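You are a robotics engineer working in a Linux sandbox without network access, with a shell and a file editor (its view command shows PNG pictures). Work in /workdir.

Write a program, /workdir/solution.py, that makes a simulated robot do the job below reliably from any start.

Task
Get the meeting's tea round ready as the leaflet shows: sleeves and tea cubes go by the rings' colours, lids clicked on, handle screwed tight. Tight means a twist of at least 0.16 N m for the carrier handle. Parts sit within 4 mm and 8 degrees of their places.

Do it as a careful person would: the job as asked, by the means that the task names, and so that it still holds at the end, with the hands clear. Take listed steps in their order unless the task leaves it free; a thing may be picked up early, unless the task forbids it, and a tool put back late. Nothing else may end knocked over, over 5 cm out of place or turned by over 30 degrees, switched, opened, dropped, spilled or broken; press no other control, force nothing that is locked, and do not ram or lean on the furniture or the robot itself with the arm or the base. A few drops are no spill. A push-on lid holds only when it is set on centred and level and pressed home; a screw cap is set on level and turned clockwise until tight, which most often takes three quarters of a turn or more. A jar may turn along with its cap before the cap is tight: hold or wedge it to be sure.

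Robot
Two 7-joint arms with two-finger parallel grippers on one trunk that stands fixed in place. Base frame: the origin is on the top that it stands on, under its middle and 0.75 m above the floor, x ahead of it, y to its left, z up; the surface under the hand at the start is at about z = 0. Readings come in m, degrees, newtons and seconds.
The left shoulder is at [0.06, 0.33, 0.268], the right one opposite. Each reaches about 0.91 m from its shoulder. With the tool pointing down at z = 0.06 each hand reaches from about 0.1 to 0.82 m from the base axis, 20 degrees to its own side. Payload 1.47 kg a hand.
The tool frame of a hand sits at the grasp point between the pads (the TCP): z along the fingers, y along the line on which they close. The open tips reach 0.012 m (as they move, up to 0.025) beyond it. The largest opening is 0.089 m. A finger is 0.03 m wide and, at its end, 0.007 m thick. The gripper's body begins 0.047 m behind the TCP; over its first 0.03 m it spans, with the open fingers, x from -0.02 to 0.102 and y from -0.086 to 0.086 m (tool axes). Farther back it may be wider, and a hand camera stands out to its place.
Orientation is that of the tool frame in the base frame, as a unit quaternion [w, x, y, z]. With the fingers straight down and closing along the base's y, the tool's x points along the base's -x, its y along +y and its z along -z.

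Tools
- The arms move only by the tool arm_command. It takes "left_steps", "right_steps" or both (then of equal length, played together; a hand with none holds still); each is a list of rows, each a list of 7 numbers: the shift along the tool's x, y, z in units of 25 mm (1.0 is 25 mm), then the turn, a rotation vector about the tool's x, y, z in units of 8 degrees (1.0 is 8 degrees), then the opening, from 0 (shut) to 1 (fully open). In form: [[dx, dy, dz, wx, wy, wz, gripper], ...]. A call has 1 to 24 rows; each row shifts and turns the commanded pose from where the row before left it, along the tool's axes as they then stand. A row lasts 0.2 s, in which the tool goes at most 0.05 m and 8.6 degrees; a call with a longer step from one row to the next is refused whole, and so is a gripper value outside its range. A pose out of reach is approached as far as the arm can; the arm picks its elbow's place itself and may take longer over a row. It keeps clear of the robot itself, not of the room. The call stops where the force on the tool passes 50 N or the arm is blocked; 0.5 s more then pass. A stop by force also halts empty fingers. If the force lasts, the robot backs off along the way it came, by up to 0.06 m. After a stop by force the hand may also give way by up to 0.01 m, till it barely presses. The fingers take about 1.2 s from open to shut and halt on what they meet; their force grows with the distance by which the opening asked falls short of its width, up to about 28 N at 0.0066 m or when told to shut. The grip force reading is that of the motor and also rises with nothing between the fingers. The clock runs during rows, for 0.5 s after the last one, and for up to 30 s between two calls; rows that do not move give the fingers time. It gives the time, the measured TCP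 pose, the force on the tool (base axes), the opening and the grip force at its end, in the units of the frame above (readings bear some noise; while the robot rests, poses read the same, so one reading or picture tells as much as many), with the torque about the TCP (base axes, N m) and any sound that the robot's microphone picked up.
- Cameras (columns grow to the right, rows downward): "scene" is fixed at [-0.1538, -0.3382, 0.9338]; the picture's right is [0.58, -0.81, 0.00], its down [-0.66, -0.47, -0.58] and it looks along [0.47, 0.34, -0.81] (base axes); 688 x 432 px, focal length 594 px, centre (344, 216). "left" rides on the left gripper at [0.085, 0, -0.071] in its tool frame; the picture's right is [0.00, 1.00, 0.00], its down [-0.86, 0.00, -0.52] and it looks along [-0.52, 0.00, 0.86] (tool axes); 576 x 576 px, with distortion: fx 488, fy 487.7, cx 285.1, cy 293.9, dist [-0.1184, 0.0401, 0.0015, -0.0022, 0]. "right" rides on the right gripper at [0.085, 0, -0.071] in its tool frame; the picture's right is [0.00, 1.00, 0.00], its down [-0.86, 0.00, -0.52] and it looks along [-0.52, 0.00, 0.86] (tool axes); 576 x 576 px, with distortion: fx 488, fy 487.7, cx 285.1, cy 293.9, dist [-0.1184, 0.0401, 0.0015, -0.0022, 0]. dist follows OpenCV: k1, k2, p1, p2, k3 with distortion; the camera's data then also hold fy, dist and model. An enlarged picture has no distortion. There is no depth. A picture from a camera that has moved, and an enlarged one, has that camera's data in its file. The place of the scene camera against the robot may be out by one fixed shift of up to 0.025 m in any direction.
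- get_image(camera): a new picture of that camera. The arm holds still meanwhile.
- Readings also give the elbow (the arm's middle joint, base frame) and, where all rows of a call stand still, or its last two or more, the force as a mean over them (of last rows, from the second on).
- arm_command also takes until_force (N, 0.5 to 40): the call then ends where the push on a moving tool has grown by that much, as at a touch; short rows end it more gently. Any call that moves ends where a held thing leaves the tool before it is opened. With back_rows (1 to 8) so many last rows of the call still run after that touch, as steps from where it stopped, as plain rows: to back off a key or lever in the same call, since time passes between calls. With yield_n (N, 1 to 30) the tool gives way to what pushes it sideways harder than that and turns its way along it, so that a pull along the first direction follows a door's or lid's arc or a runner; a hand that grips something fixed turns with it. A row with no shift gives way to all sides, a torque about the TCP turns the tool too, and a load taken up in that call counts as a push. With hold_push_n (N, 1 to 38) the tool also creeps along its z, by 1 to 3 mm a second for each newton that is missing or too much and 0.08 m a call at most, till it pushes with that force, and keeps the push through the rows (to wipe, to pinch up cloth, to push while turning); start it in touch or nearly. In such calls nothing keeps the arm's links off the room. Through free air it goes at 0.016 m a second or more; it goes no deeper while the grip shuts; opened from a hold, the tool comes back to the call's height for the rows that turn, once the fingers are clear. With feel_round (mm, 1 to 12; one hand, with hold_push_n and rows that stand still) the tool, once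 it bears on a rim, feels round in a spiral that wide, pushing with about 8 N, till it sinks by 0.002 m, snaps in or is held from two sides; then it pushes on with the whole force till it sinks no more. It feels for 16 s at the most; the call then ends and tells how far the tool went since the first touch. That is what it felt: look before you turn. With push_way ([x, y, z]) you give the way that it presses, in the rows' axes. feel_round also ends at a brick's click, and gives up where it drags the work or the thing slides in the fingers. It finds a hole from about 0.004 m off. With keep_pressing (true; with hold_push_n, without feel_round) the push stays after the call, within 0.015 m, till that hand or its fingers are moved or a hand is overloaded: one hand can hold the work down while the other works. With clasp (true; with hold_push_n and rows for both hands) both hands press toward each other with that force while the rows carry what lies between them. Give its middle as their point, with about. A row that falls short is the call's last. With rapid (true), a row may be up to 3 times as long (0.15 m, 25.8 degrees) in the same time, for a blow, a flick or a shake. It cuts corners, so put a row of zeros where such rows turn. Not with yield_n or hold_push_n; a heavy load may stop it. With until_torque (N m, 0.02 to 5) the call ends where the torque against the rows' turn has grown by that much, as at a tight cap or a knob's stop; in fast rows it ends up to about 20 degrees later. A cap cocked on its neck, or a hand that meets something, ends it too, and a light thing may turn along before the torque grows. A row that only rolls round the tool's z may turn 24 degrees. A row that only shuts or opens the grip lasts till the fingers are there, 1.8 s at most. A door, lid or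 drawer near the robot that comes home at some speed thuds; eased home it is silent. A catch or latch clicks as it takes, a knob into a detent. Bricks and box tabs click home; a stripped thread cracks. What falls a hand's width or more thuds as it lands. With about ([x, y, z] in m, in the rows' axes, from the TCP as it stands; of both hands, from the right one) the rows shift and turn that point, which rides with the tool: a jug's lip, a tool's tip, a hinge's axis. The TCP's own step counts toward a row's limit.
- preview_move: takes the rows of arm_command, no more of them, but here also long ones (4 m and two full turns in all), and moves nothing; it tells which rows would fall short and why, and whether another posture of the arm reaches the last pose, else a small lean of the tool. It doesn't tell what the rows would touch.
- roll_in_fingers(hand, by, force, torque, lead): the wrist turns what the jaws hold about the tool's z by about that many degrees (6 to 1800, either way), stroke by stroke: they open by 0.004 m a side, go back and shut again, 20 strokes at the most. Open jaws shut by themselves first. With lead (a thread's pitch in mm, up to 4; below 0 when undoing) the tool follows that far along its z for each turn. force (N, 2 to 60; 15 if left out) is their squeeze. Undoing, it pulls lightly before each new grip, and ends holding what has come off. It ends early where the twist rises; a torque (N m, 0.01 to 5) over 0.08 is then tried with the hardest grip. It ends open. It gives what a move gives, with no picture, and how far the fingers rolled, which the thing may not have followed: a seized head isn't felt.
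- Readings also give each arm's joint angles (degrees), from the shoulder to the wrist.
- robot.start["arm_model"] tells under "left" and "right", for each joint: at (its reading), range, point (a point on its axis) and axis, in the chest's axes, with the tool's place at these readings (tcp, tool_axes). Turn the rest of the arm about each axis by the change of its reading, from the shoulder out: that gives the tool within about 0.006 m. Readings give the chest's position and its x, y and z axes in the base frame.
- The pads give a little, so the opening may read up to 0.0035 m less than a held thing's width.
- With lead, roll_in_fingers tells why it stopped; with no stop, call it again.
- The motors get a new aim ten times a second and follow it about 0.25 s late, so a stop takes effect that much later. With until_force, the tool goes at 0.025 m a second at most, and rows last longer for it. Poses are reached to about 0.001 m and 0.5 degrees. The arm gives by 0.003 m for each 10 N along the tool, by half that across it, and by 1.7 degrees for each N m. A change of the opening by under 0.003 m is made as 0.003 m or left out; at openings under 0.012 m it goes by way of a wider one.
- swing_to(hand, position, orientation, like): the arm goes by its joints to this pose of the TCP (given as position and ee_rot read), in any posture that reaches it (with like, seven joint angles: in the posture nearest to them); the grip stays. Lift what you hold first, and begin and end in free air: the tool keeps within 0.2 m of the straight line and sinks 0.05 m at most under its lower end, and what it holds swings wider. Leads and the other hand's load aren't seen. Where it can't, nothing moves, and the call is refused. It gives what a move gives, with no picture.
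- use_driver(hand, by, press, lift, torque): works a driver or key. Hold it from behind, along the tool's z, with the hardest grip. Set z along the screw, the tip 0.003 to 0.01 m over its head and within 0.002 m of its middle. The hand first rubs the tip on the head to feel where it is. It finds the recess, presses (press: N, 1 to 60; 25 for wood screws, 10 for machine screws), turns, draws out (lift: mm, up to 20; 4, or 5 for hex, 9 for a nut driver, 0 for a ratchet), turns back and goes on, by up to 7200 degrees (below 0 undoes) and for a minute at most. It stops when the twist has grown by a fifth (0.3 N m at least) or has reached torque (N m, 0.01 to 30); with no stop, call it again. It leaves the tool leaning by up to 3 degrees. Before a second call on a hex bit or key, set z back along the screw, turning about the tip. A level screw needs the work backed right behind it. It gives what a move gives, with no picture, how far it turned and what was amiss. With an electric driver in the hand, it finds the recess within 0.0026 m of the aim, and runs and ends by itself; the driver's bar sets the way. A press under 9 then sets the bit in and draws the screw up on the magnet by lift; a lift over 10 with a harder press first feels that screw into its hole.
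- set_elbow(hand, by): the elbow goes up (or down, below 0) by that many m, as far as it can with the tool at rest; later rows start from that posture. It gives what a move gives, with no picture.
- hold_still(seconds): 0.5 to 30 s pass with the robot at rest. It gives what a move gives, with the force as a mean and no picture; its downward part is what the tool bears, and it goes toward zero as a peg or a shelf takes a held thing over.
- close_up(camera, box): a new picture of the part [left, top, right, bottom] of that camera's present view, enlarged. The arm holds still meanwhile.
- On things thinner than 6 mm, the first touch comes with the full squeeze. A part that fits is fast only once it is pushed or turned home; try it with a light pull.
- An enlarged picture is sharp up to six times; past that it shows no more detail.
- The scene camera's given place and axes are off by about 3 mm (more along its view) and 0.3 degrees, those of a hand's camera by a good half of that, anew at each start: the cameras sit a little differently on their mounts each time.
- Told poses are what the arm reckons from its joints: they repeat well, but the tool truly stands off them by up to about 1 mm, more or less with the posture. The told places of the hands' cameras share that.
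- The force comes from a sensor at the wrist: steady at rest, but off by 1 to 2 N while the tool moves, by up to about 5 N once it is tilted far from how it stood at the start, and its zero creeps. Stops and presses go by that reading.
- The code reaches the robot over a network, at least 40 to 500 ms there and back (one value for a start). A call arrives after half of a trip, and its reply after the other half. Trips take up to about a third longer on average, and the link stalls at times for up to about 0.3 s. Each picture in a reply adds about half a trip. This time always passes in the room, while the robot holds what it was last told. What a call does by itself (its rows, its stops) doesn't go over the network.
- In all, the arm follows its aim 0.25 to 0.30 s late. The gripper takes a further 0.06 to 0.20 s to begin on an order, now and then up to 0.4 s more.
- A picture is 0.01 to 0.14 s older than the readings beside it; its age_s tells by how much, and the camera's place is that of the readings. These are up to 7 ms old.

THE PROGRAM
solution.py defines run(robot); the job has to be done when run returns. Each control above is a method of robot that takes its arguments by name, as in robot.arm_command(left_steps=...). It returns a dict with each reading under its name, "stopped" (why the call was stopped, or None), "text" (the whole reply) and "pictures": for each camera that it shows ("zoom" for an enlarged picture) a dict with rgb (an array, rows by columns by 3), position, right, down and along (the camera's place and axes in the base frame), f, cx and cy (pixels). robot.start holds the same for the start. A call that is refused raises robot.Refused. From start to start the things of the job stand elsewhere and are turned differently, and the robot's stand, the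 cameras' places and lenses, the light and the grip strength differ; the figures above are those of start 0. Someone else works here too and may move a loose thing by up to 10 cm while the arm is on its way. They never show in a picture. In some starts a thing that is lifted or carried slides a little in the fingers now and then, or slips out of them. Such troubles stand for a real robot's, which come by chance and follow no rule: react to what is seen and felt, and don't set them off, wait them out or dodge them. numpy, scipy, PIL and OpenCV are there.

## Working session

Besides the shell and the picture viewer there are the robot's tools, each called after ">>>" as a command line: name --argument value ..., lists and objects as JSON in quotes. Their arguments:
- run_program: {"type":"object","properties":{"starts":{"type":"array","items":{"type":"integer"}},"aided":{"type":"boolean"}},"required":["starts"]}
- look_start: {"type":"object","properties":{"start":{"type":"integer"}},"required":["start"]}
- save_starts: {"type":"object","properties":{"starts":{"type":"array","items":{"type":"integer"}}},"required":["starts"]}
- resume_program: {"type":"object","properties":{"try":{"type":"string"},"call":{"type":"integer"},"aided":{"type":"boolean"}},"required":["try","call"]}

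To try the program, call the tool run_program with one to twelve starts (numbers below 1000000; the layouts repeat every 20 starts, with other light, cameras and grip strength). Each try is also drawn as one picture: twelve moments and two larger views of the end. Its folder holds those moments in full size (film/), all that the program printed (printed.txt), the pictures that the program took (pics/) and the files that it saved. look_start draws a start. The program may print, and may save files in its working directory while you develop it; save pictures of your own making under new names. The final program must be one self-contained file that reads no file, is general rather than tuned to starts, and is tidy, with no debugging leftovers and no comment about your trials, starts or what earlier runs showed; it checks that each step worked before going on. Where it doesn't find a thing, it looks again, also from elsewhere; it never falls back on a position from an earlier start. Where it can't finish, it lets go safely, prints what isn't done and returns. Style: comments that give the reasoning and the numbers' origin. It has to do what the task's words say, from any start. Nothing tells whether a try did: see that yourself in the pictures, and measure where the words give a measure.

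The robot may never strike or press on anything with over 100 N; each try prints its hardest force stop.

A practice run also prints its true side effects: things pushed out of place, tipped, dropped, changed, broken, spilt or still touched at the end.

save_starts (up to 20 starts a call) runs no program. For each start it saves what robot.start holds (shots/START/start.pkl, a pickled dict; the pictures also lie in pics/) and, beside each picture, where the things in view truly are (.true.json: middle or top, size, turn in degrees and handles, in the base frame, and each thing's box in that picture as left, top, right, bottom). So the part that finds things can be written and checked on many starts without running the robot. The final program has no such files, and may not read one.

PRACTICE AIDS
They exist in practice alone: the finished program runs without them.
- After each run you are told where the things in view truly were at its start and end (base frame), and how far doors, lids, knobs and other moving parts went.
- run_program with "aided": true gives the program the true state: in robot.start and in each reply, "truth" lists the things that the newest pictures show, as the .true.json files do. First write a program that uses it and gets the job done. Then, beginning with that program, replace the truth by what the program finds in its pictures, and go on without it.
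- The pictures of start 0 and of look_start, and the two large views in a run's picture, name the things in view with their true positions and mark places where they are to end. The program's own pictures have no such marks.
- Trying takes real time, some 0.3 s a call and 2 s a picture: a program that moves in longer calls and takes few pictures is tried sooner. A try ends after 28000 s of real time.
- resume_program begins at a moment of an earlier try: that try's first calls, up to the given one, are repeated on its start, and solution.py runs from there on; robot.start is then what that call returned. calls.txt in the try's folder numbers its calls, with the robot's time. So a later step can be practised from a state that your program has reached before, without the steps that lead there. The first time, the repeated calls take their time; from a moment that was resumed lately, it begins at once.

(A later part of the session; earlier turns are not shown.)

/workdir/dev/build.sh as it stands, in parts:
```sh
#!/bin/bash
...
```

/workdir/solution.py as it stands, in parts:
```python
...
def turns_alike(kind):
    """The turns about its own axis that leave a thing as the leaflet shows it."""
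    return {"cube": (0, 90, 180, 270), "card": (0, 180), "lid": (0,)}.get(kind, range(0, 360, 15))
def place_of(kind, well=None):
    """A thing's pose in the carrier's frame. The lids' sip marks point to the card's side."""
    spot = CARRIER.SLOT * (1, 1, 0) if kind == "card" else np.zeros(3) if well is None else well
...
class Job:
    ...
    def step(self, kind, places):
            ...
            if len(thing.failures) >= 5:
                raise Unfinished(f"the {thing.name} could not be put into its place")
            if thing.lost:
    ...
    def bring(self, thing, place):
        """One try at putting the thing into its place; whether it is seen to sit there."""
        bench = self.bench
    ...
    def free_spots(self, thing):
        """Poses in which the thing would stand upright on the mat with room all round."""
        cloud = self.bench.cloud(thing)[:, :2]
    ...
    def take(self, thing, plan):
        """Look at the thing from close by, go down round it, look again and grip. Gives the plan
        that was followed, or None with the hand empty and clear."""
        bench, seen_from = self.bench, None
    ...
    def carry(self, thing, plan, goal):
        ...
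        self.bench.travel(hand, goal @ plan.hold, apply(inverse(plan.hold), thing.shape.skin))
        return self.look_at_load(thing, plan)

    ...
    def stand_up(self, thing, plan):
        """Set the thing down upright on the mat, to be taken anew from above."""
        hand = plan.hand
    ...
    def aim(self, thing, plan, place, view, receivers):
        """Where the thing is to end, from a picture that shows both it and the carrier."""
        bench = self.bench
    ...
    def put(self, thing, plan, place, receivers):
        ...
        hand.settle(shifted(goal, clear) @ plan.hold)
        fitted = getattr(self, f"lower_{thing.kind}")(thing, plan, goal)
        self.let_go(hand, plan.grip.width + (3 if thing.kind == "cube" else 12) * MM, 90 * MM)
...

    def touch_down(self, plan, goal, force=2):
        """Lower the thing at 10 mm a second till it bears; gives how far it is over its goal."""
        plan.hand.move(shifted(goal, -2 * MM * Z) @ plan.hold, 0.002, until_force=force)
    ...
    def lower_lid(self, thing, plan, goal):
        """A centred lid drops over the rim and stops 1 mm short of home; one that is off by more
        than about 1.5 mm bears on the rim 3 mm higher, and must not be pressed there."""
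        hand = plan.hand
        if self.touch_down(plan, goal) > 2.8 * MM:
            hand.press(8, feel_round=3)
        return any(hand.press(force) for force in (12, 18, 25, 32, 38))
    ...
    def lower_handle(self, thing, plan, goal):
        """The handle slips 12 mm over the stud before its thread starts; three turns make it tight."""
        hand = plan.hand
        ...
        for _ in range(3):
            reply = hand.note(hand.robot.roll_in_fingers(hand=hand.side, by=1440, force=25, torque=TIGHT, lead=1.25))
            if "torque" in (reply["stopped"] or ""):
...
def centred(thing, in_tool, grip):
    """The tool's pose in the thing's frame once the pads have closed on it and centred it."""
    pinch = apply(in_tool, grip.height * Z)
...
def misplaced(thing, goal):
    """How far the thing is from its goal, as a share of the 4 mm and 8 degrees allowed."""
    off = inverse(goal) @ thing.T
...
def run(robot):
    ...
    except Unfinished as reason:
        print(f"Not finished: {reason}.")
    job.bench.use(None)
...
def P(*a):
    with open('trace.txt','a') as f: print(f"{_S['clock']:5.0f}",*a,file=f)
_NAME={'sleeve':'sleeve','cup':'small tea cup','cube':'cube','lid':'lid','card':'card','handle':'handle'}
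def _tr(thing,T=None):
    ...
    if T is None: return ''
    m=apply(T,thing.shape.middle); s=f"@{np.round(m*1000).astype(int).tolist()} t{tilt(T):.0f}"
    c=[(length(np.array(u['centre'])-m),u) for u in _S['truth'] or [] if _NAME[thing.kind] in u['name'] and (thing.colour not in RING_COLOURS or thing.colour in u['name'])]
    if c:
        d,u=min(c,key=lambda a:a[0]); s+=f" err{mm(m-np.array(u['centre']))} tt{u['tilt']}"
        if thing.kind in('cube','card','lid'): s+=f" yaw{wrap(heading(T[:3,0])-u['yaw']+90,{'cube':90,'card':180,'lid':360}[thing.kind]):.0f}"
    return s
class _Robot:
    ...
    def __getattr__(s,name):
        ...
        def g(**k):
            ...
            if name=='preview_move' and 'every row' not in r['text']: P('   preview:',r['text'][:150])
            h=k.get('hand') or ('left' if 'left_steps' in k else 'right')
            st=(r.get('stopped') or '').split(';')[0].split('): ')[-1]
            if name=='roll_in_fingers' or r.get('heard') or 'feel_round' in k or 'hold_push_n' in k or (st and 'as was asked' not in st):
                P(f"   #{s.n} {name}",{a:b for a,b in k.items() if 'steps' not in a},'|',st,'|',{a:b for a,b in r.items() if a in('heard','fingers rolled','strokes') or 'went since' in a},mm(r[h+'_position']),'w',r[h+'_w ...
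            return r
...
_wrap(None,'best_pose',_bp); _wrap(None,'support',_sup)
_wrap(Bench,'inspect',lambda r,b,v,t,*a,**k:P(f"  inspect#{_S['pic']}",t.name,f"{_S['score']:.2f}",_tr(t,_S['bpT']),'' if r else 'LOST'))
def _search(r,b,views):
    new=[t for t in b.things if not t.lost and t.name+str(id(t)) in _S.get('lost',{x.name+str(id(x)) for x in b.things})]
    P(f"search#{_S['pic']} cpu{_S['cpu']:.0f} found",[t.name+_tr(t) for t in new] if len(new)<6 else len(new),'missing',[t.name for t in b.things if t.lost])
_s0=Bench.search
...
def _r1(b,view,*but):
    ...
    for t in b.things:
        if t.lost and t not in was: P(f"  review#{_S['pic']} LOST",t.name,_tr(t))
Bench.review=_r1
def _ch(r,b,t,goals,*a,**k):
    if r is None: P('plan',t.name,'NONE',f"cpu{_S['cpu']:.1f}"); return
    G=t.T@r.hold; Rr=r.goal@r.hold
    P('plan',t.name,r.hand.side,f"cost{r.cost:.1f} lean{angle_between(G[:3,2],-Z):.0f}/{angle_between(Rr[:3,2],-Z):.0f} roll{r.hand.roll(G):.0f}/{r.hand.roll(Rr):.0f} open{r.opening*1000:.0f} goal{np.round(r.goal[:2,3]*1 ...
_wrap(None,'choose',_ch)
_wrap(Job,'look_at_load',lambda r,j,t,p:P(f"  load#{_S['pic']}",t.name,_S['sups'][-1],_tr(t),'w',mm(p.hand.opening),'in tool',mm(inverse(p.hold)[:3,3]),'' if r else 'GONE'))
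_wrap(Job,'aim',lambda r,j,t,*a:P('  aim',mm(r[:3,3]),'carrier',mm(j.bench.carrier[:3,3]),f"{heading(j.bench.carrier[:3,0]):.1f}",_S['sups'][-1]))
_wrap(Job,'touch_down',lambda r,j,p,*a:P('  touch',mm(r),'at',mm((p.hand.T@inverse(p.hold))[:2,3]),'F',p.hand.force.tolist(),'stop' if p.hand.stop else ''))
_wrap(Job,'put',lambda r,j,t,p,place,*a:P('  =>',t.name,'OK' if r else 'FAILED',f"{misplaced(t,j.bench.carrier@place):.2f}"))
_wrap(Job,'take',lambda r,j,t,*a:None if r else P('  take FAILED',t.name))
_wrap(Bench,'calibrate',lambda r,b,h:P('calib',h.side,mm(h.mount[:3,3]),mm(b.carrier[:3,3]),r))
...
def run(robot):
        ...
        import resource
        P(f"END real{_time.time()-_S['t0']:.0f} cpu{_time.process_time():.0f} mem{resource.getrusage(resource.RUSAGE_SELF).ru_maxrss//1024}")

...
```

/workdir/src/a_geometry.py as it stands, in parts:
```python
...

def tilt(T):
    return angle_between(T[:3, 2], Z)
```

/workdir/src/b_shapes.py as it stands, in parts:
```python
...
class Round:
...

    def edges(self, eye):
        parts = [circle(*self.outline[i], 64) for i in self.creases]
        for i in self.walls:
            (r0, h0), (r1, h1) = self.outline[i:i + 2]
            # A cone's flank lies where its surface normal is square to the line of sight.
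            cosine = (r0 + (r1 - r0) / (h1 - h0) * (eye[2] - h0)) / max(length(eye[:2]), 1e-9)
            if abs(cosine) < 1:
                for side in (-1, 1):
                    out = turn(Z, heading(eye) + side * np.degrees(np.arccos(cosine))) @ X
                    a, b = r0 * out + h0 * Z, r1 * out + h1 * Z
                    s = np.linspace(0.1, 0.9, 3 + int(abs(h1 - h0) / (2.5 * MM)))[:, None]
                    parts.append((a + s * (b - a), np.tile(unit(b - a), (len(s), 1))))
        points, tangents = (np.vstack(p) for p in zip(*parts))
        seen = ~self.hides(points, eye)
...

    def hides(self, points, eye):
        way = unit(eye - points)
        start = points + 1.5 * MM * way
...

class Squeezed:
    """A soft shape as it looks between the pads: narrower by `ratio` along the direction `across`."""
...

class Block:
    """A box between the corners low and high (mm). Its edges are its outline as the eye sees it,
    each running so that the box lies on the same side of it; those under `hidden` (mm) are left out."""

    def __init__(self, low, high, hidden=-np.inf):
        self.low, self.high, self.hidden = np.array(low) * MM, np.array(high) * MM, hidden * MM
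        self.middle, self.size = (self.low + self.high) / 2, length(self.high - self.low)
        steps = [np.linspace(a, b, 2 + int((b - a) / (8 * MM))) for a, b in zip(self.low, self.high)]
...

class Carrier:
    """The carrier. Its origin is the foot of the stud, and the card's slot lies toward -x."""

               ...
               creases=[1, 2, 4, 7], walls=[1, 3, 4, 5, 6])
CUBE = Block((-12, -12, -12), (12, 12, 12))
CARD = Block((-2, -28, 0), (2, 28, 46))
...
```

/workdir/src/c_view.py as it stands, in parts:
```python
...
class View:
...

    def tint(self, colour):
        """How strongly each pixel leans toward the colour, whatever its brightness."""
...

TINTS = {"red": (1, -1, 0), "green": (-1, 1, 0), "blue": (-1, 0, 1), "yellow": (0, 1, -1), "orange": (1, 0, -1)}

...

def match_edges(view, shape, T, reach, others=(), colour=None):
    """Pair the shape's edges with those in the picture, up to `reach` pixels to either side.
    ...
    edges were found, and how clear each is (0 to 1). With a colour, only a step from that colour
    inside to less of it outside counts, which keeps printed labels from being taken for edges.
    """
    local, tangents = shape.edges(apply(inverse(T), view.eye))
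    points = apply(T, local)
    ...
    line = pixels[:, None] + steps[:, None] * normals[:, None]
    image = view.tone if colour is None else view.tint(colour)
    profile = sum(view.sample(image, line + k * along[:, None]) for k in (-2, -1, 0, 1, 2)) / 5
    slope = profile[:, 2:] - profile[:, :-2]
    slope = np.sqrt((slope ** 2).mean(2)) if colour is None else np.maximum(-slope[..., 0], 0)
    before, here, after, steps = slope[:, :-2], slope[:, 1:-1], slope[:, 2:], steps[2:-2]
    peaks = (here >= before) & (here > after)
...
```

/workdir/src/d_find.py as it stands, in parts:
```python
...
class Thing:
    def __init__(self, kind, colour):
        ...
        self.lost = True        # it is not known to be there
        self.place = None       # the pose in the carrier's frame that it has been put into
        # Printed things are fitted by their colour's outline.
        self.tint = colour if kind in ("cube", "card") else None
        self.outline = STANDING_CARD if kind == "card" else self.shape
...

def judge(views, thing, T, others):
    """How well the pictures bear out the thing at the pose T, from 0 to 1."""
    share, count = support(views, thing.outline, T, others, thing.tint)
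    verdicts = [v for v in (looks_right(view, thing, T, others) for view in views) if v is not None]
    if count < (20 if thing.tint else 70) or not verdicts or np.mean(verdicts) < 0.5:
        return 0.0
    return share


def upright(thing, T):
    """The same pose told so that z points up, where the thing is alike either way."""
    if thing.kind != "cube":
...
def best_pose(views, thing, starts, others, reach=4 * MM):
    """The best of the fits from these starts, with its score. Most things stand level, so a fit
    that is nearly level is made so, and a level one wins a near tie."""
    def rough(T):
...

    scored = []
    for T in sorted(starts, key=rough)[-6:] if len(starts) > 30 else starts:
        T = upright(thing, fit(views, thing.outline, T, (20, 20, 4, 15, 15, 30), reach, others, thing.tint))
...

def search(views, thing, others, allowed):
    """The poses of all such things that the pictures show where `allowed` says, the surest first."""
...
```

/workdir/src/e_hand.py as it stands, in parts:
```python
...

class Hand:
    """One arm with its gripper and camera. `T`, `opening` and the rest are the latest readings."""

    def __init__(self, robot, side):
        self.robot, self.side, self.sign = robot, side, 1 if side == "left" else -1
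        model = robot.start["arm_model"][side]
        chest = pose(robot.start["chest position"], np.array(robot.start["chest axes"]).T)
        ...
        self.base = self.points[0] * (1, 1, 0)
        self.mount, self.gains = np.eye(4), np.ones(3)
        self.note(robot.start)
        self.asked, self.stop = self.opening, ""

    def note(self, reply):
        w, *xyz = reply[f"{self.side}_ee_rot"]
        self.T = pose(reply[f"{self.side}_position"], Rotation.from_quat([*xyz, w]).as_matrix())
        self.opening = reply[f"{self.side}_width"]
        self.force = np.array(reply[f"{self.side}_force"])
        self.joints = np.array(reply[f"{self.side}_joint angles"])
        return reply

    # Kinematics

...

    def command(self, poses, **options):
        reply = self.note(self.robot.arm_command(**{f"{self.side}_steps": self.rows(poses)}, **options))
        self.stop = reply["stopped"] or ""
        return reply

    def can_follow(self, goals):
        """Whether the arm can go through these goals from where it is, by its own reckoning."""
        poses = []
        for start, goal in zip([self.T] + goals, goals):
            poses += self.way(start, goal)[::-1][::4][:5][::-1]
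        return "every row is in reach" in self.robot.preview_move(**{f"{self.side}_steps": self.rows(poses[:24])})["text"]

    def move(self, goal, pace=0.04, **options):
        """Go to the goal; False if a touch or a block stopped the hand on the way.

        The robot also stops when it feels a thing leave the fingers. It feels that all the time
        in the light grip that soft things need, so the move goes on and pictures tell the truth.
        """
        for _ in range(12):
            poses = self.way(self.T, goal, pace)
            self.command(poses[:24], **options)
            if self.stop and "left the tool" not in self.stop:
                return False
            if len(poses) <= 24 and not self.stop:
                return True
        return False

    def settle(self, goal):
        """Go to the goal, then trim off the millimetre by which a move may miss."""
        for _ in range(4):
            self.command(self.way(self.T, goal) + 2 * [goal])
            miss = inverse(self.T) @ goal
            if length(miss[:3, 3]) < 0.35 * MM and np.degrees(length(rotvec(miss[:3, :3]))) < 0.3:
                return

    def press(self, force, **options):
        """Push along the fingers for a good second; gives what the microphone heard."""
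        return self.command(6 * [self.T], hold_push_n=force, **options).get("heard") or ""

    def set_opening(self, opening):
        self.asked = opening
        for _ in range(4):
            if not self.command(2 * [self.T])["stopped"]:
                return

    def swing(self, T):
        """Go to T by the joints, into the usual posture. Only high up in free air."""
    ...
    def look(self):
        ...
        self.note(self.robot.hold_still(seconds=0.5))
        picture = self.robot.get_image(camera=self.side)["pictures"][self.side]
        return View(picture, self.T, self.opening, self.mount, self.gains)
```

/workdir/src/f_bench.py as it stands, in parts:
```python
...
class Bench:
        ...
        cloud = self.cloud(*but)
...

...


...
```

```bash
cd /workdir && python3 - <<'EOF'
import re
def sub(path, old, new, count=1):
    s=open(path).read()
    assert old in s, (path, old[:60])
    open(path,'w').write(s.replace(old,new,count))
b='src/b_shapes.py'
s=open(b).read()
i=s.index('class Squeezed:'); j=s.index('class Block:')
open(b,'w').write(s[:i]+s[j:])
sub(b,'''class Block:
    """A box between the corners low and high (mm). Its edges are its outline as the eye sees it,
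    each running so that the box lies on the same side of it; those under `hidden` (mm) are left out."""

    def __init__(self, low, high, hidden=-np.inf):
        self.low, self.high, self.hidden = np.array(low) * MM, np.array(high) * MM, hidden * MM
''','''def stroke(middle, along, half, out, eye):
    """Points on a straight edge, running so that the eye sees the side `out` on the same hand of all."""
    along = along * np.sign(np.cross(along, middle - eye) @ out)
    s = np.linspace(-0.8, 0.8, 12 if half > 5 * MM else 4)[:, None]
    return middle + s * half * along, np.tile(along, (len(s), 1))


class Block:
    """A box between the corners low and high, its edges rounded by `bevel` (mm). What shows of it
    is its outline, as far as that lies over the height `hidden` (mm)."""

    def __init__(self, low, high, bevel=0.0, hidden=-np.inf):
        self.low, self.high, self.bevel, self.hidden = np.array(low) * MM, np.array(high) * MM, bevel * MM, hidden * MM
''')
s=open(b).read()
i=s.index('''    def edges(self, eye):
        half = (self.high - self.low) / 2'''); j=s.index('''    def hides(self, points, eye):
        return crosses(''')
open(b,'w').write(s[:i]+'''    def edges(self, eye):
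        half, axes, parts = (self.high - self.low) / 2, np.eye(3), []
        for k, si, sj in itertools.product(range(3), (-1, 1), (-1, 1)):
            i, j = (k + 1) % 3, (k + 2) % 3
            if (si * (eye - self.middle)[i] > half[i]) != (sj * (eye - self.middle)[j] > half[j]):
                core = si * (half[i] - self.bevel) * axes[i] + sj * (half[j] - self.bevel) * axes[j]
                out = unit(np.cross(axes[k], eye - self.middle - core))
                out *= np.sign(out @ core)
                parts.append(stroke(self.middle + core + self.bevel * out, axes[k], half[k], out, eye))
        points, tangents = (np.vstack(p) for p in zip(*parts))
        return points[points[:, 2] > self.hidden], tangents[points[:, 2] > self.hidden]

'''+s[j:])
sub(b,'''class Carrier:
''','''class Labelled:
    """A tea cube with the white label of each face that shows, as (normal, lengthwise, crosswise)."""

    HALF = 10.1 * MM, 3.9 * MM

    def __init__(self, labels):
        self.labels = labels

    def edges(self, eye):
        parts = [CUBE.edges(eye)]
        for (normal, *axes), k, side in itertools.product(self.labels, (0, 1), (-1, 1)):
            middle = normal * CUBE.high + side * self.HALF[k] * axes[k]
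            parts.append(stroke(middle, axes[1 - k], self.HALF[1 - k], -side * axes[k], eye))
        return tuple(np.vstack(p) for p in zip(*parts))


class Carrier:
''')
sub(b,'CUBE = Block((-12, -12, -12), (12, 12, 12))','CUBE = Block((-12, -12, -12), (12, 12, 12), bevel=1)')
c='src/c_view.py'
sub(c,'''def match_edges(view, shape, T, reach, others=(), colour=None):''','''def with_labels(view, T, others, colour):
    """The cube at T with its labels, each running the way along which its face is paler."""
    eye, labels = apply(inverse(T), view.eye), []
    ends = np.array(list(itertools.product((-8.5, -6.5, 6.5, 8.5), (-2, 0, 2)))) * MM
    for k in range(3):
        normal, *axes = np.roll(np.eye(3), -k, 0) * np.sign(eye[k])
        if unit(eye - normal * CUBE.high) @ normal > 0.25:
            ways = np.array([axes, axes[::-1]])
            points = apply(T, normal * CUBE.high + ends @ ways).reshape(-1, 3)
            seen = view.sees(points, others).reshape(2, -1)
            if seen.sum(1).min() > 2:
                tints = view.sample(view.tint(colour), view.project(points)).reshape(2, -1)
                labels.append((normal, *ways[np.argmin((tints * seen).sum(1) / seen.sum(1))]))
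    return Labelled(labels)


def match_edges(view, shape, T, reach, others=(), colour=None):''')
sub(c,'''    inside to less of it outside counts, which keeps printed labels from being taken for edges.
    """
''','''    to less of it counts, in the edge's own direction, which keeps print from being taken for edges.
    """
    if shape is CUBE:
        shape = with_labels(view, T, others, colour)
''')
EOF
cat > dev/e4.py <<'EOF'
from v import *
from pics import pic_of
# rebuild calibrations of run 013 and check the cube fits
def calib(run,side,carrier):
    fs=[f for f in sorted(glob.glob(f'/workdir/runs/{run}/pics/*_{side}.png')) if '/000_' not in f]
    vs=[view_of(f) for f in fs[:7]]; vs=[v for v in vs if abs(v.tool[2,3]-.21)<.005][:4]
    m,c=calibrate(vs,carrier); return m,white_balance(vs,c)
cases={'013_start0':[(349,'blue',(229,-119,20),124),(354,'blue',(229,-119,20),124),(373,'green',(288,-171,20),130),(378,'green',(288,-171,20),130),(399,'red',(210,183,20),-133),(404,'red',(210,183,20),-133),(420,'yellow',(247,338,20),25),(428,'yellow',(247,338,20),25),
  (369,'blue',(335,5,31),93),(392,'green',(430,100,31),179),(416,'red',(433,2,31),-92),(443,'yellow',(334,98,31),-7)],
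 '013_start7':[(430,'yellow',(262,351,20),-143),(435,'yellow',(262,351,20),-143),(454,'red',(286,243,20),139),(459,'red',(286,243,20),139),(450,'yellow',(337,96,31),-164),(474,'red',(428,2,31),90),(502,'blue',(334,7,31),-172),(523,'green',(430,99,31),-91)]}
for run,L in cases.items():
    s=int(run.split('start')[1]); car=true_carrier(s); cal={h:calib(run,h,car) for h in ('left','right')}
    for c,col,p,yaw in L:
        f=pic_of(run,c); m,g=cal['left' if 'left' in f else 'right']; v=view_of(f,0.038,mount=m,gains=g)
        t=Thing('cube',col); T=pose(np.array(p)*MM,turn(Z,yaw)); others=[]
        if p[2]>25:
            w=min(apply(car,CARRIER.WELLS),key=lambda w:length(w-T[:3,3])); others=[(CUP,pose(w-22*MM*Z))]
        t.T=shifted(turned(T,turn(X+Y,9)@turn(Z,8),T[:3,3]),np.array([3,-3,-2])*MM)
        t0=time.time(); sc,U=best_pose([v],t,nearby(t),others,6*MM)
        print(c,col,f'{sc:.2f}',np.round((U-T)[:3,3]/MM,1),f'tilt {tilt(U):.1f} yaw {wrap(heading(U[:3,0])-yaw,90):.1f}',f'{time.time()-t0:.2f}s')
EOF
cd dev && python3 e4.py
```

```text
349 blue 0.74 [-0.4 -0.1 -0.1] tilt 0.0 yaw 0.2 0.84s
354 blue 0.82 [-1.1 -0.5 -1. ] tilt 0.0 yaw 0.2 0.89s
373 green 0.79 [-0.6 -0.1 -1. ] tilt 0.0 yaw 0.5 0.87s
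378 green 0.86 [-0.6 -0.5 -1. ] tilt 0.0 yaw 0.4 0.86s
399 red 0.80 [-0.3  0.8 -1. ] tilt 0.0 yaw -0.5 0.76s
404 red 0.88 [-0.4  0.4 -1.1] tilt 0.0 yaw -0.7 0.84s
420 yellow 0.96 [0.7 0.7 1.6] tilt 0.0 yaw -0.3 0.88s
428 yellow 0.88 [-0.3  0.6  0. ] tilt 0.0 yaw -0.1 0.95s
369 blue 0.94 [-1.2 -0.2  4.4] tilt 14.4 yaw 0.3 0.59s
392 green 0.96 [-1.3 -2.   0.7] tilt 13.8 yaw -1.0 0.62s
416 red 0.92 [-0.3  0.5  1.5] tilt 0.0 yaw 1.5 0.81s
443 yellow 0.93 [-0.5  2.7  7.3] tilt 0.0 yaw -1.9 0.79s
430 yellow 0.97 [0.9 0.2 1.4] tilt 0.0 yaw 0.2 0.80s
435 yellow 0.94 [ 0.8  0.2 -0.1] tilt 0.0 yaw 0.7 0.86s
454 red 0.90 [-1.8  1.8  0.6] tilt 24.6 yaw 0.5 0.83s
459 red 0.91 [ 0.1  0.2 -0.7] tilt 0.0 yaw -0.1 0.91s
450 yellow 0.95 [-0.4 -0.2  3.6] tilt 10.8 yaw 0.1 0.65s
474 red 0.91 [0.7 1.6 1.3] tilt 17.7 yaw 0.4 0.55s
502 blue 0.98 [-0.4  2.   6.8] tilt 0.0 yaw 1.0 0.60s
523 green 0.88 [-0.9  1.9  6.5] tilt 0.0 yaw 0.3 0.69s
```

```bash
cd /workdir && python3 - <<'EOF'
s=open('dev/e4.py').read()
s=s.replace("for run,L in cases.items():","ims=[]\nfor run,L in cases.items():")
s+='''        if c in(349,354,420,454,443,502):
            for W in (T,U):
                sh=with_labels(v,W,others,col); ims.append(np.ascontiguousarray(draw(v,[(sh,W)],5,1.5,others,crop=(T[:3,3],22*MM))[::-1,::-1]))
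show(ims,4,370)
'''
open('dev/e4.py','w').write(s)
EOF
cd dev && python3 e4.py >/dev/null
```

```text
(no output)
```

View /workdir/dev/v.png

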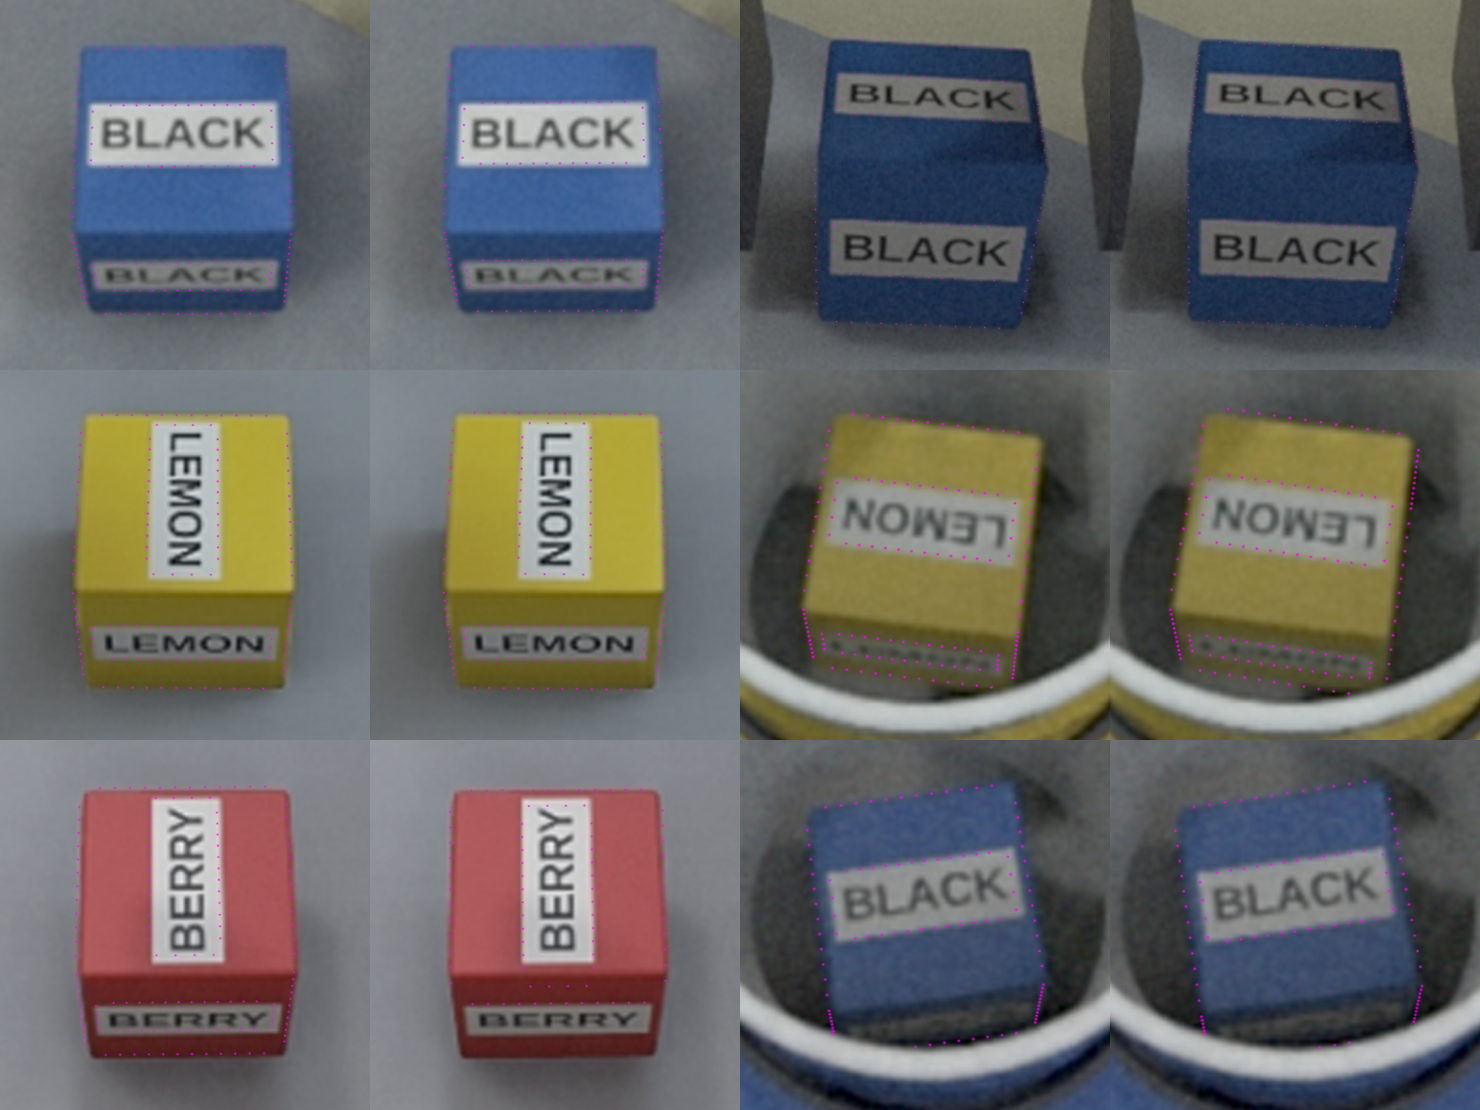

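```bash
cd /workdir && cat > dev/ed.py <<'EOF'
def sub(path, old, new, count=1):
    path='/workdir/'+path
    s=open(path).read()
    assert old in s, (path, old[:80])
    open(path,'w').write(s.replace(old,new,count))
def between(path, a, b, new):
    """replace from the start of a up to (not including) b"""
    path='/workdir/'+path
    s=open(path).read(); i=s.index(a); j=len(s) if b is None else s.index(b,i+1)
    open(path,'w').write(s[:i]+new+s[j:])
EOF
cd dev && python3 - <<'EOF'
from ed import *
sub('src/b_shapes.py','HALF = 10.1 * MM, 3.9 * MM','HALF = 10.6 * MM, 4 * MM')
c='src/c_view.py'
between(c,'    def tint(self, colour):','TINTS = ','''
''')
sub(c,'''TINTS = {"red"''','''# What to weigh red, green and blue with, to tell how strongly a pixel leans toward each colour.
TINTS = {"red"''')
sub(c,'''                tints = view.sample(view.tint(colour), view.project(points)).reshape(2, -1)
''','''                rgb = view.sample(view.rgb, view.project(points))
                tints = (rgb @ TINTS[colour] / (rgb.sum(1) + 12)).reshape(2, -1)
''')
sub(c,'''    image = view.tone if colour is None else view.tint(colour)
''','''    image = view.tone if colour is None else view.rgb
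''')
sub(c,'''    slope = np.sqrt((slope ** 2).mean(2)) if colour is None else np.maximum(-slope[..., 0], 0)
''','''    if colour is None:
        slope = np.sqrt((slope ** 2).mean(2))
    else:
        slope = np.maximum(-slope @ TINTS[colour], 0) / (profile.sum(2).mean(1, keepdims=True) + 12)
''')
EOF
sed -n '/def sample/,/^TINTS/p' ../src/c_view.py; python3 e4.py
```

```text
    def sample(self, image, pixels):
        pixels = np.asarray(pixels, np.float32)
        grid = pixels.reshape(len(pixels), -1, 2)
        values = cv2.remap(image, grid, None, cv2.INTER_LINEAR, borderMode=cv2.BORDER_REPLICATE)
        return values.reshape(*pixels.shape[:-1], -1)


# What to weigh red, green and blue with, to tell how strongly a pixel leans toward each colour.
TINTS = {"red": (1, -1, 0), "green": (-1, 1, 0), "blue": (-1, 0, 1), "yellow": (0, 1, -1), "orange": (1, 0, -1)}
349 blue 1.00 [-0.2  0.  -0. ] tilt 0.0 yaw 0.2 0.82s
354 blue 1.00 [-0.5 -0.1 -0.3] tilt 0.0 yaw 0.2 0.84s
373 green 1.00 [-0.4  0.2 -0.4] tilt 0.0 yaw 0.4 0.89s
378 green 1.00 [-0.1  0.1 -0.1] tilt 0.0 yaw 0.4 0.94s
399 red 1.00 [-0.1  0.5 -0.5] tilt 0.0 yaw -0.4 0.80s
404 red 1.00 [-0.2  0.1 -0.6] tilt 0.0 yaw -0.6 0.86s
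420 yellow 1.00 [-0.1  0.3 -0. ] tilt 0.0 yaw -0.0 0.90s
428 yellow 1.00 [-0.1  0.2 -0.5] tilt 0.0 yaw -0.1 1.00s
369 blue 1.00 [0.9 0.2 1.5] tilt 0.0 yaw -0.6 0.74s
392 green 0.95 [-0.7  0.7  1.2] tilt 0.0 yaw -0.0 0.82s
416 red 0.97 [-0.6  0.5  0.1] tilt 0.0 yaw 0.2 0.83s
443 yellow 0.98 [-0.2  0.4  0.1] tilt 0.0 yaw -0.7 0.82s
430 yellow 1.00 [ 0.3 -0.1 -0.2] tilt 0.0 yaw 0.5 0.80s
435 yellow 1.00 [ 0.4 -0.1 -0.7] tilt 0.0 yaw 0.5 0.89s
454 red 1.00 [ 0.5  0.  -0.2] tilt 0.0 yaw -0.0 0.92s
459 red 1.00 [ 0.3  0.  -0.5] tilt 0.0 yaw -0.0 1.00s
450 yellow 0.97 [ 0.3  0.6 -0.7] tilt 0.0 yaw -0.6 0.70s
474 red 0.96 [ 0.6  2.1 -0.7] tilt 16.5 yaw 0.2 0.99s
502 blue 1.00 [ 0.2 -3.7 -4. ] tilt 12.5 yaw 1.7 0.77s
523 green 0.95 [-0.9  0.3  1.2] tilt 0.0 yaw 1.0 0.87s
```

```bash
cd /workdir/dev && python3 - <<'EOF'
from ed import *
d='src/d_find.py'
between(d,'def judge(','def upright(','''def judge(views, thing, T, others):
    """How well the pictures bear out the thing at the pose T, from 0 to 1. Wrong colours count
    against it, but can't outweigh edges that fit all round."""
    share, count = support(views, thing.outline, T, others, thing.tint)
    verdicts = [v for v in (looks_right(view, thing, T, others) for view in views) if v is not None]
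    if count < (20 if thing.tint else 70):
        return 0.0
    return share if verdicts and np.mean(verdicts) >= 0.5 else share - 0.2


''')
between(d,'    scored = []\n    for T in sorted(starts','def search(','''    def fitted(T, rock):
        T = upright(thing, fit(views, thing.outline, T, (20, 20, 4, rock, rock, 30), reach, others, thing.tint))
        return judge(views, thing, T, others), T

    starts = sorted(starts, key=rough)[-6:] if len(starts) > 30 else starts
    score, T = max((fitted(T, 15) for T in starts), key=lambda f: f[0])
    if tilt(T) < 30:
        level_score, level = fitted(levelled(T, apply(T, thing.shape.middle)), 0.1)
        if level_score > score - 0.04:
            return level_score, level
    return score, T


''')
sub(d,'''Most things stand level, so a fit
    that is nearly level is made so, and a level one wins a near tie."""''','''Most things stand level, so a
    level pose wins a near tie."""''')
sub(d,'''        self.place = None       # the pose in the carrier's frame that it has been put into
''','''        self.place = None       # the pose in the carrier's frame that it has been put into
        self.tries = []         # the tool's pose at each try to take it
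''')
sub('src/a_geometry.py','''def tilt(T):
    return angle_between(T[:3, 2], Z)
''','''def tilt(T):
    return angle_between(T[:3, 2], Z)


def levelled(T, about):
    return turned(T, turn_onto(T[:3, 2], Z), about)
''')

e='src/e_hand.py'
sub(e,'''class Hand:
''','''class Slipped(Exception):
    """The thing that was held has left the fingers."""


class Hand:
''')
sub(e,'''        self.mount, self.gains = np.eye(4), np.ones(3)
        self.note(robot.start)
        self.asked, self.stop = self.opening, ""
''','''        self.mount, self.gains = np.eye(4), np.ones(3)
        self.heard = ""             # the sounds since this was last cleared
        self.note(robot.start)
        self.asked, self.gripping = self.opening, False
''')
sub(e,'''        self.joints = np.array(reply[f"{self.side}_joint angles"])
''','''        self.joints = np.array(reply[f"{self.side}_joint angles"])
        self.stop = reply.get("stopped") or ""
        self.heard += reply.get("heard") or ""
''')
between(e,'    def command(self','    def can_follow(','''    def command(self, poses, **options):
        """Run through the poses. A grip asks for 4 mm less than the thing's width at least, so
        fingers that come within 1.5 mm of what was asked hold nothing."""
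        self.note(self.robot.arm_command(**{f"{self.side}_steps": self.rows(poses)}, **options))
        if self.gripping and self.opening < self.asked + 1.5 * MM:
            self.gripping = False
            raise Slipped

''')
between(e,'    def move(self','    def swing(','''    def move(self, goal, pace=0.04, **options):
        """Go to the goal; False if a touch or a block stopped the hand on the way."""
        for _ in range(12):
            poses = self.way(self.T, goal, pace)
            self.command(poses[:24], **options)
            if "left the tool" in self.stop:
                self.command(2 * [self.T])      # the fingers get the time to show whether that is so
            elif self.stop or len(poses) <= 24:
                return not self.stop
        return False

    def settle(self, goal):
        """Go to the goal, then trim off the millimetre by which a move may miss."""
        for _ in range(4):
            self.command(self.way(self.T, goal)[:22] + 2 * [goal])
            miss = inverse(self.T) @ goal
            if length(miss[:3, 3]) < 0.35 * MM and np.degrees(length(rotvec(miss[:3, :3]))) < 0.3:
                return

    def press(self, force, **options):
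        """Push along the fingers for a good second."""
        self.command(6 * [self.T], hold_push_n=force, **options)

    def set_opening(self, opening, gripping=False):
        self.asked, self.gripping = opening, False
        self.command(2 * [self.T])
        if self.stop:
            self.command(2 * [self.T])
        self.gripping = gripping

''')

f='src/f_bench.py'
sub(f,'''            under = heights[tuple(np.clip((world[:, :2] - corner) / cell, 0, 219.9 + Y[:2] * 120).astype(int).T)]
''','''            under = heights[cells(world)]
''')
sub(f,'''        cell, corner = 6 * MM, np.array([-0.3, -1.0])
        heights = np.full((220, 340), MAT_TOP, np.float32)
        cloud = self.cloud(*but)
        np.maximum.at(heights, tuple(((cloud[:, :2] - corner) / cell).astype(int).T), cloud[:, 2])
''','''        def cells(points):
            return tuple(np.clip(points[:, :2] / (6 * MM) + 170, 0, 339).astype(int).T)

        heights = np.full((340, 340), MAT_TOP, np.float32)
        cloud = self.cloud(*but)
        np.maximum.at(heights, cells(cloud), cloud[:, 2])
''')
between(f,'    def inspect(','def nearby(','''    def inspect(self, view, thing, starts, reach=6 * MM):
        """Take the thing's pose from a close picture. If it isn't there, False; it is then lost,
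        unless the picture shows where it has been moved to."""
        score, T = best_pose([view], thing, starts, self.occluders(thing), reach)
        thing.lost = score < SEEN
        if thing.lost:
            self.search([view])
            return False
        thing.T = T
        return True


''')
sub(f,'''    level = turned(thing.T, turn_onto(thing.T[:3, 2], Z), thing.middle)
''','''    level = levelled(thing.T, thing.middle)
''')
EOF
cat > /workdir/src/g_plan.py <<'EOF'
# -------------------------------------------------------------------------------- choosing a grip

class Grip:
    """How a kind of thing is taken, in mm: its width between the pads, the opening asked for, the
    height on it at which the pads meet it and how far the finger tips reach past that. A thing
    that is pinched by its wall has that wall's radius, and the fingers slant as the wall does."""

    def __init__(self, width, squeeze, height, depth, wall=0):
        self.width, self.squeeze, self.height, self.depth = width * MM, squeeze * MM, height * MM, depth * MM
        self.wall, self.slant = wall * MM, 7 if wall else 0


# Sleeves and cups dent when squeezed across, so they are pinched by the wall. The tips stay clear
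# of the carrier's face (sleeve) and of the sleeve (cup). A cube hangs low in the fingers, to have
# less far to fall. On a lid the tips end a millimetre over its flange, so that they bear on it,
# right over the cup's rim, when it is pressed on.
GRIPS = {"sleeve": Grip(6, 0, 28, 15, wall=27.4), "cup": Grip(7, 0, 60, 12, wall=27.3), "cube": Grip(24, 19, 12, 7),
         "lid": Grip(52, 46, 17, 9), "card": Grip(4, 0, 46, 18), "handle": Grip(32, 0, 111, 8)}
SHAFT_GRIPS = [Grip(18, 0, height, 8) for height in (55, 40, 68)]

HOVER = 70 * MM     # from this far back along the fingers the camera has the thing in its middle


class Plan:
    """A hand, its tool's pose in the thing's frame, how wide it comes, and where the thing goes."""

    def __init__(self, hand, grip, hold):
        self.hand, self.grip, self.hold = hand, grip, hold
        self.opening = self.goal = None


def holds(thing, steepest):
    """Ways to hold the thing, as (grip, tool pose in its frame, cost), with the fingers pitched
    against its axis by `steepest` degrees at most."""
    lying = tilt(thing.T) > 45
    grips = SHAFT_GRIPS if thing.kind == "handle" and lying else [GRIPS[thing.kind]]
    # Counted from the side from which the pads close along a level line.
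    first = heading(thing.T[2, :3])
    sides = {"cube": (0, 90, 180, 270), "card": (90, 270)}.get(thing.kind, first + np.arange(0, 360, 180 if lying else 15))
    pitches = [p for p in ((30, 38, 45, 52, 60) if lying else (0, 12, 20, 30)) if p <= steepest]
    for (rank, grip), side, pitch, share in itertools.product(enumerate(grips), sides, pitches, (1, 0.6, 0.3)):
        for forward, wall in itertools.product({-pitch, pitch}, (-1, 1) if grip.wall else (0,)):
            if share == 1 or pitch > 0:
                met = pose(grip.height * Z, pointing(side)) @ pose(wall * grip.wall * Y, turn(X, wall * grip.slant))
                back = tip_reach(grip.width) - share * grip.depth
                yield grip, met @ pose(R=turn(Y, forward)) @ pose(-back * Z), 0.5 * rank + 3 * (1 - share) + pitch / 30


def strain(hand, T):
    """How awkward a tool pose is for the arm; infinite where it is plainly out of reach. The
    wrist, 0.25 m behind the TCP, works between 0.17 and 0.7 m from the arm's base, and the robot
    keeps it 0.18 m from the other arm's."""
    lean, roll = angle_between(T[:3, 2], -Z), abs(hand.roll(T))
    wrist = T[:3, 3] - 0.25 * T[:3, 2]
    out, across = length((wrist - hand.base)[:2]), length((wrist - hand.base * (1, -1, 1))[:2])
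    if lean > 65 or roll > 155 or not 0.17 < out < 0.70 or across < 0.18:
        return np.inf
    return lean / 12 + (roll / 130) ** 2 + max(0, 0.22 - min(out, across)) / 0.03 + max(0, out - 0.5) / 0.15


def swept(opening):
    """The gripper's boxes, drawn out along the way by which it comes and goes."""
    return gripper_boxes(opening) - np.array([HOVER * Z, 0 * Z])


def crowding(T, grip, opening, cloud, floor):
    """How close the hand at T comes to other things; infinite where it would touch them or the floor."""
    heights = apply(T, corners(gripper_boxes(grip.width)))[:, 2]
    room = gap(swept(opening), apply(inverse(T), cloud))
    if room < 1.5 * MM or heights[:32].min() < floor + 2 * MM or heights[32:].min() < MAT_TOP + 8 * MM:
        return np.inf
    return max(0, 12 - room / MM) ** 2 / 20


def arm_is_clear(hand, T, cloud):
    """Whether the arm has a posture for T that keeps elbow and wrist, 50 mm thick, off everything."""
    joints = hand.posture(T)
    if joints is None:
        return False
    return all(p[2] > 0.12 and np.linalg.norm(cloud - p, axis=1).min() > 0.075 for p in hand.forward(joints)[1][3:])


def choose(bench, thing, goals, steepest, receivers=()):
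    """The easiest plan that takes the thing from where it is to one of the goals; None if none does.

    receivers: what the thing is put into, which the fingers come close to in any case.
    """
    cloud, goal_cloud = bench.cloud(thing), bench.cloud(thing, *receivers)
    floor = np.clip(lowest(thing.shape, thing.T), 0, MAT_TOP)
    known = {}

    def reaching(plan):
        hand, T = plan.hand, thing.T @ plan.hold
        tried = sum(angle_between(S[:3, 1], T[:3, 1]) % 160 < 20 for S in thing.tries)
        return strain(hand, T) + abs(hand.roll(T) - hand.roll(hand.T)) / 400 + 0.6 * (hand not in bench.working) + tried

    def taking(plan):
        """The pads must be the first to touch. They come with 7 mm of air on either side of the
        thing, or 4 where neighbours are in the way."""
        grip, own = plan.grip, apply(inverse(plan.hold), thing.shape.skin)
        cost, plan.opening = min((crowding(thing.T @ plan.hold, grip, grip.width + air, cloud, floor) + extra, grip.width + air)
                                 for air, extra in ((14 * MM, 0), (8 * MM, 1.5)))
        clear = min(gap(gripper_boxes(grip.width + 4 * MM), own), gap(swept(plan.opening), own)) > 0.3 * MM
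        return cost if clear else np.inf

    def at_goal(plan, goal):
        hand, T = plan.hand, goal @ plan.hold
        key = hand.side, np.round(T * 40).astype(int).tobytes()
        if key not in known:
            known[key] = strain(hand, T)
            if known[key] < np.inf:
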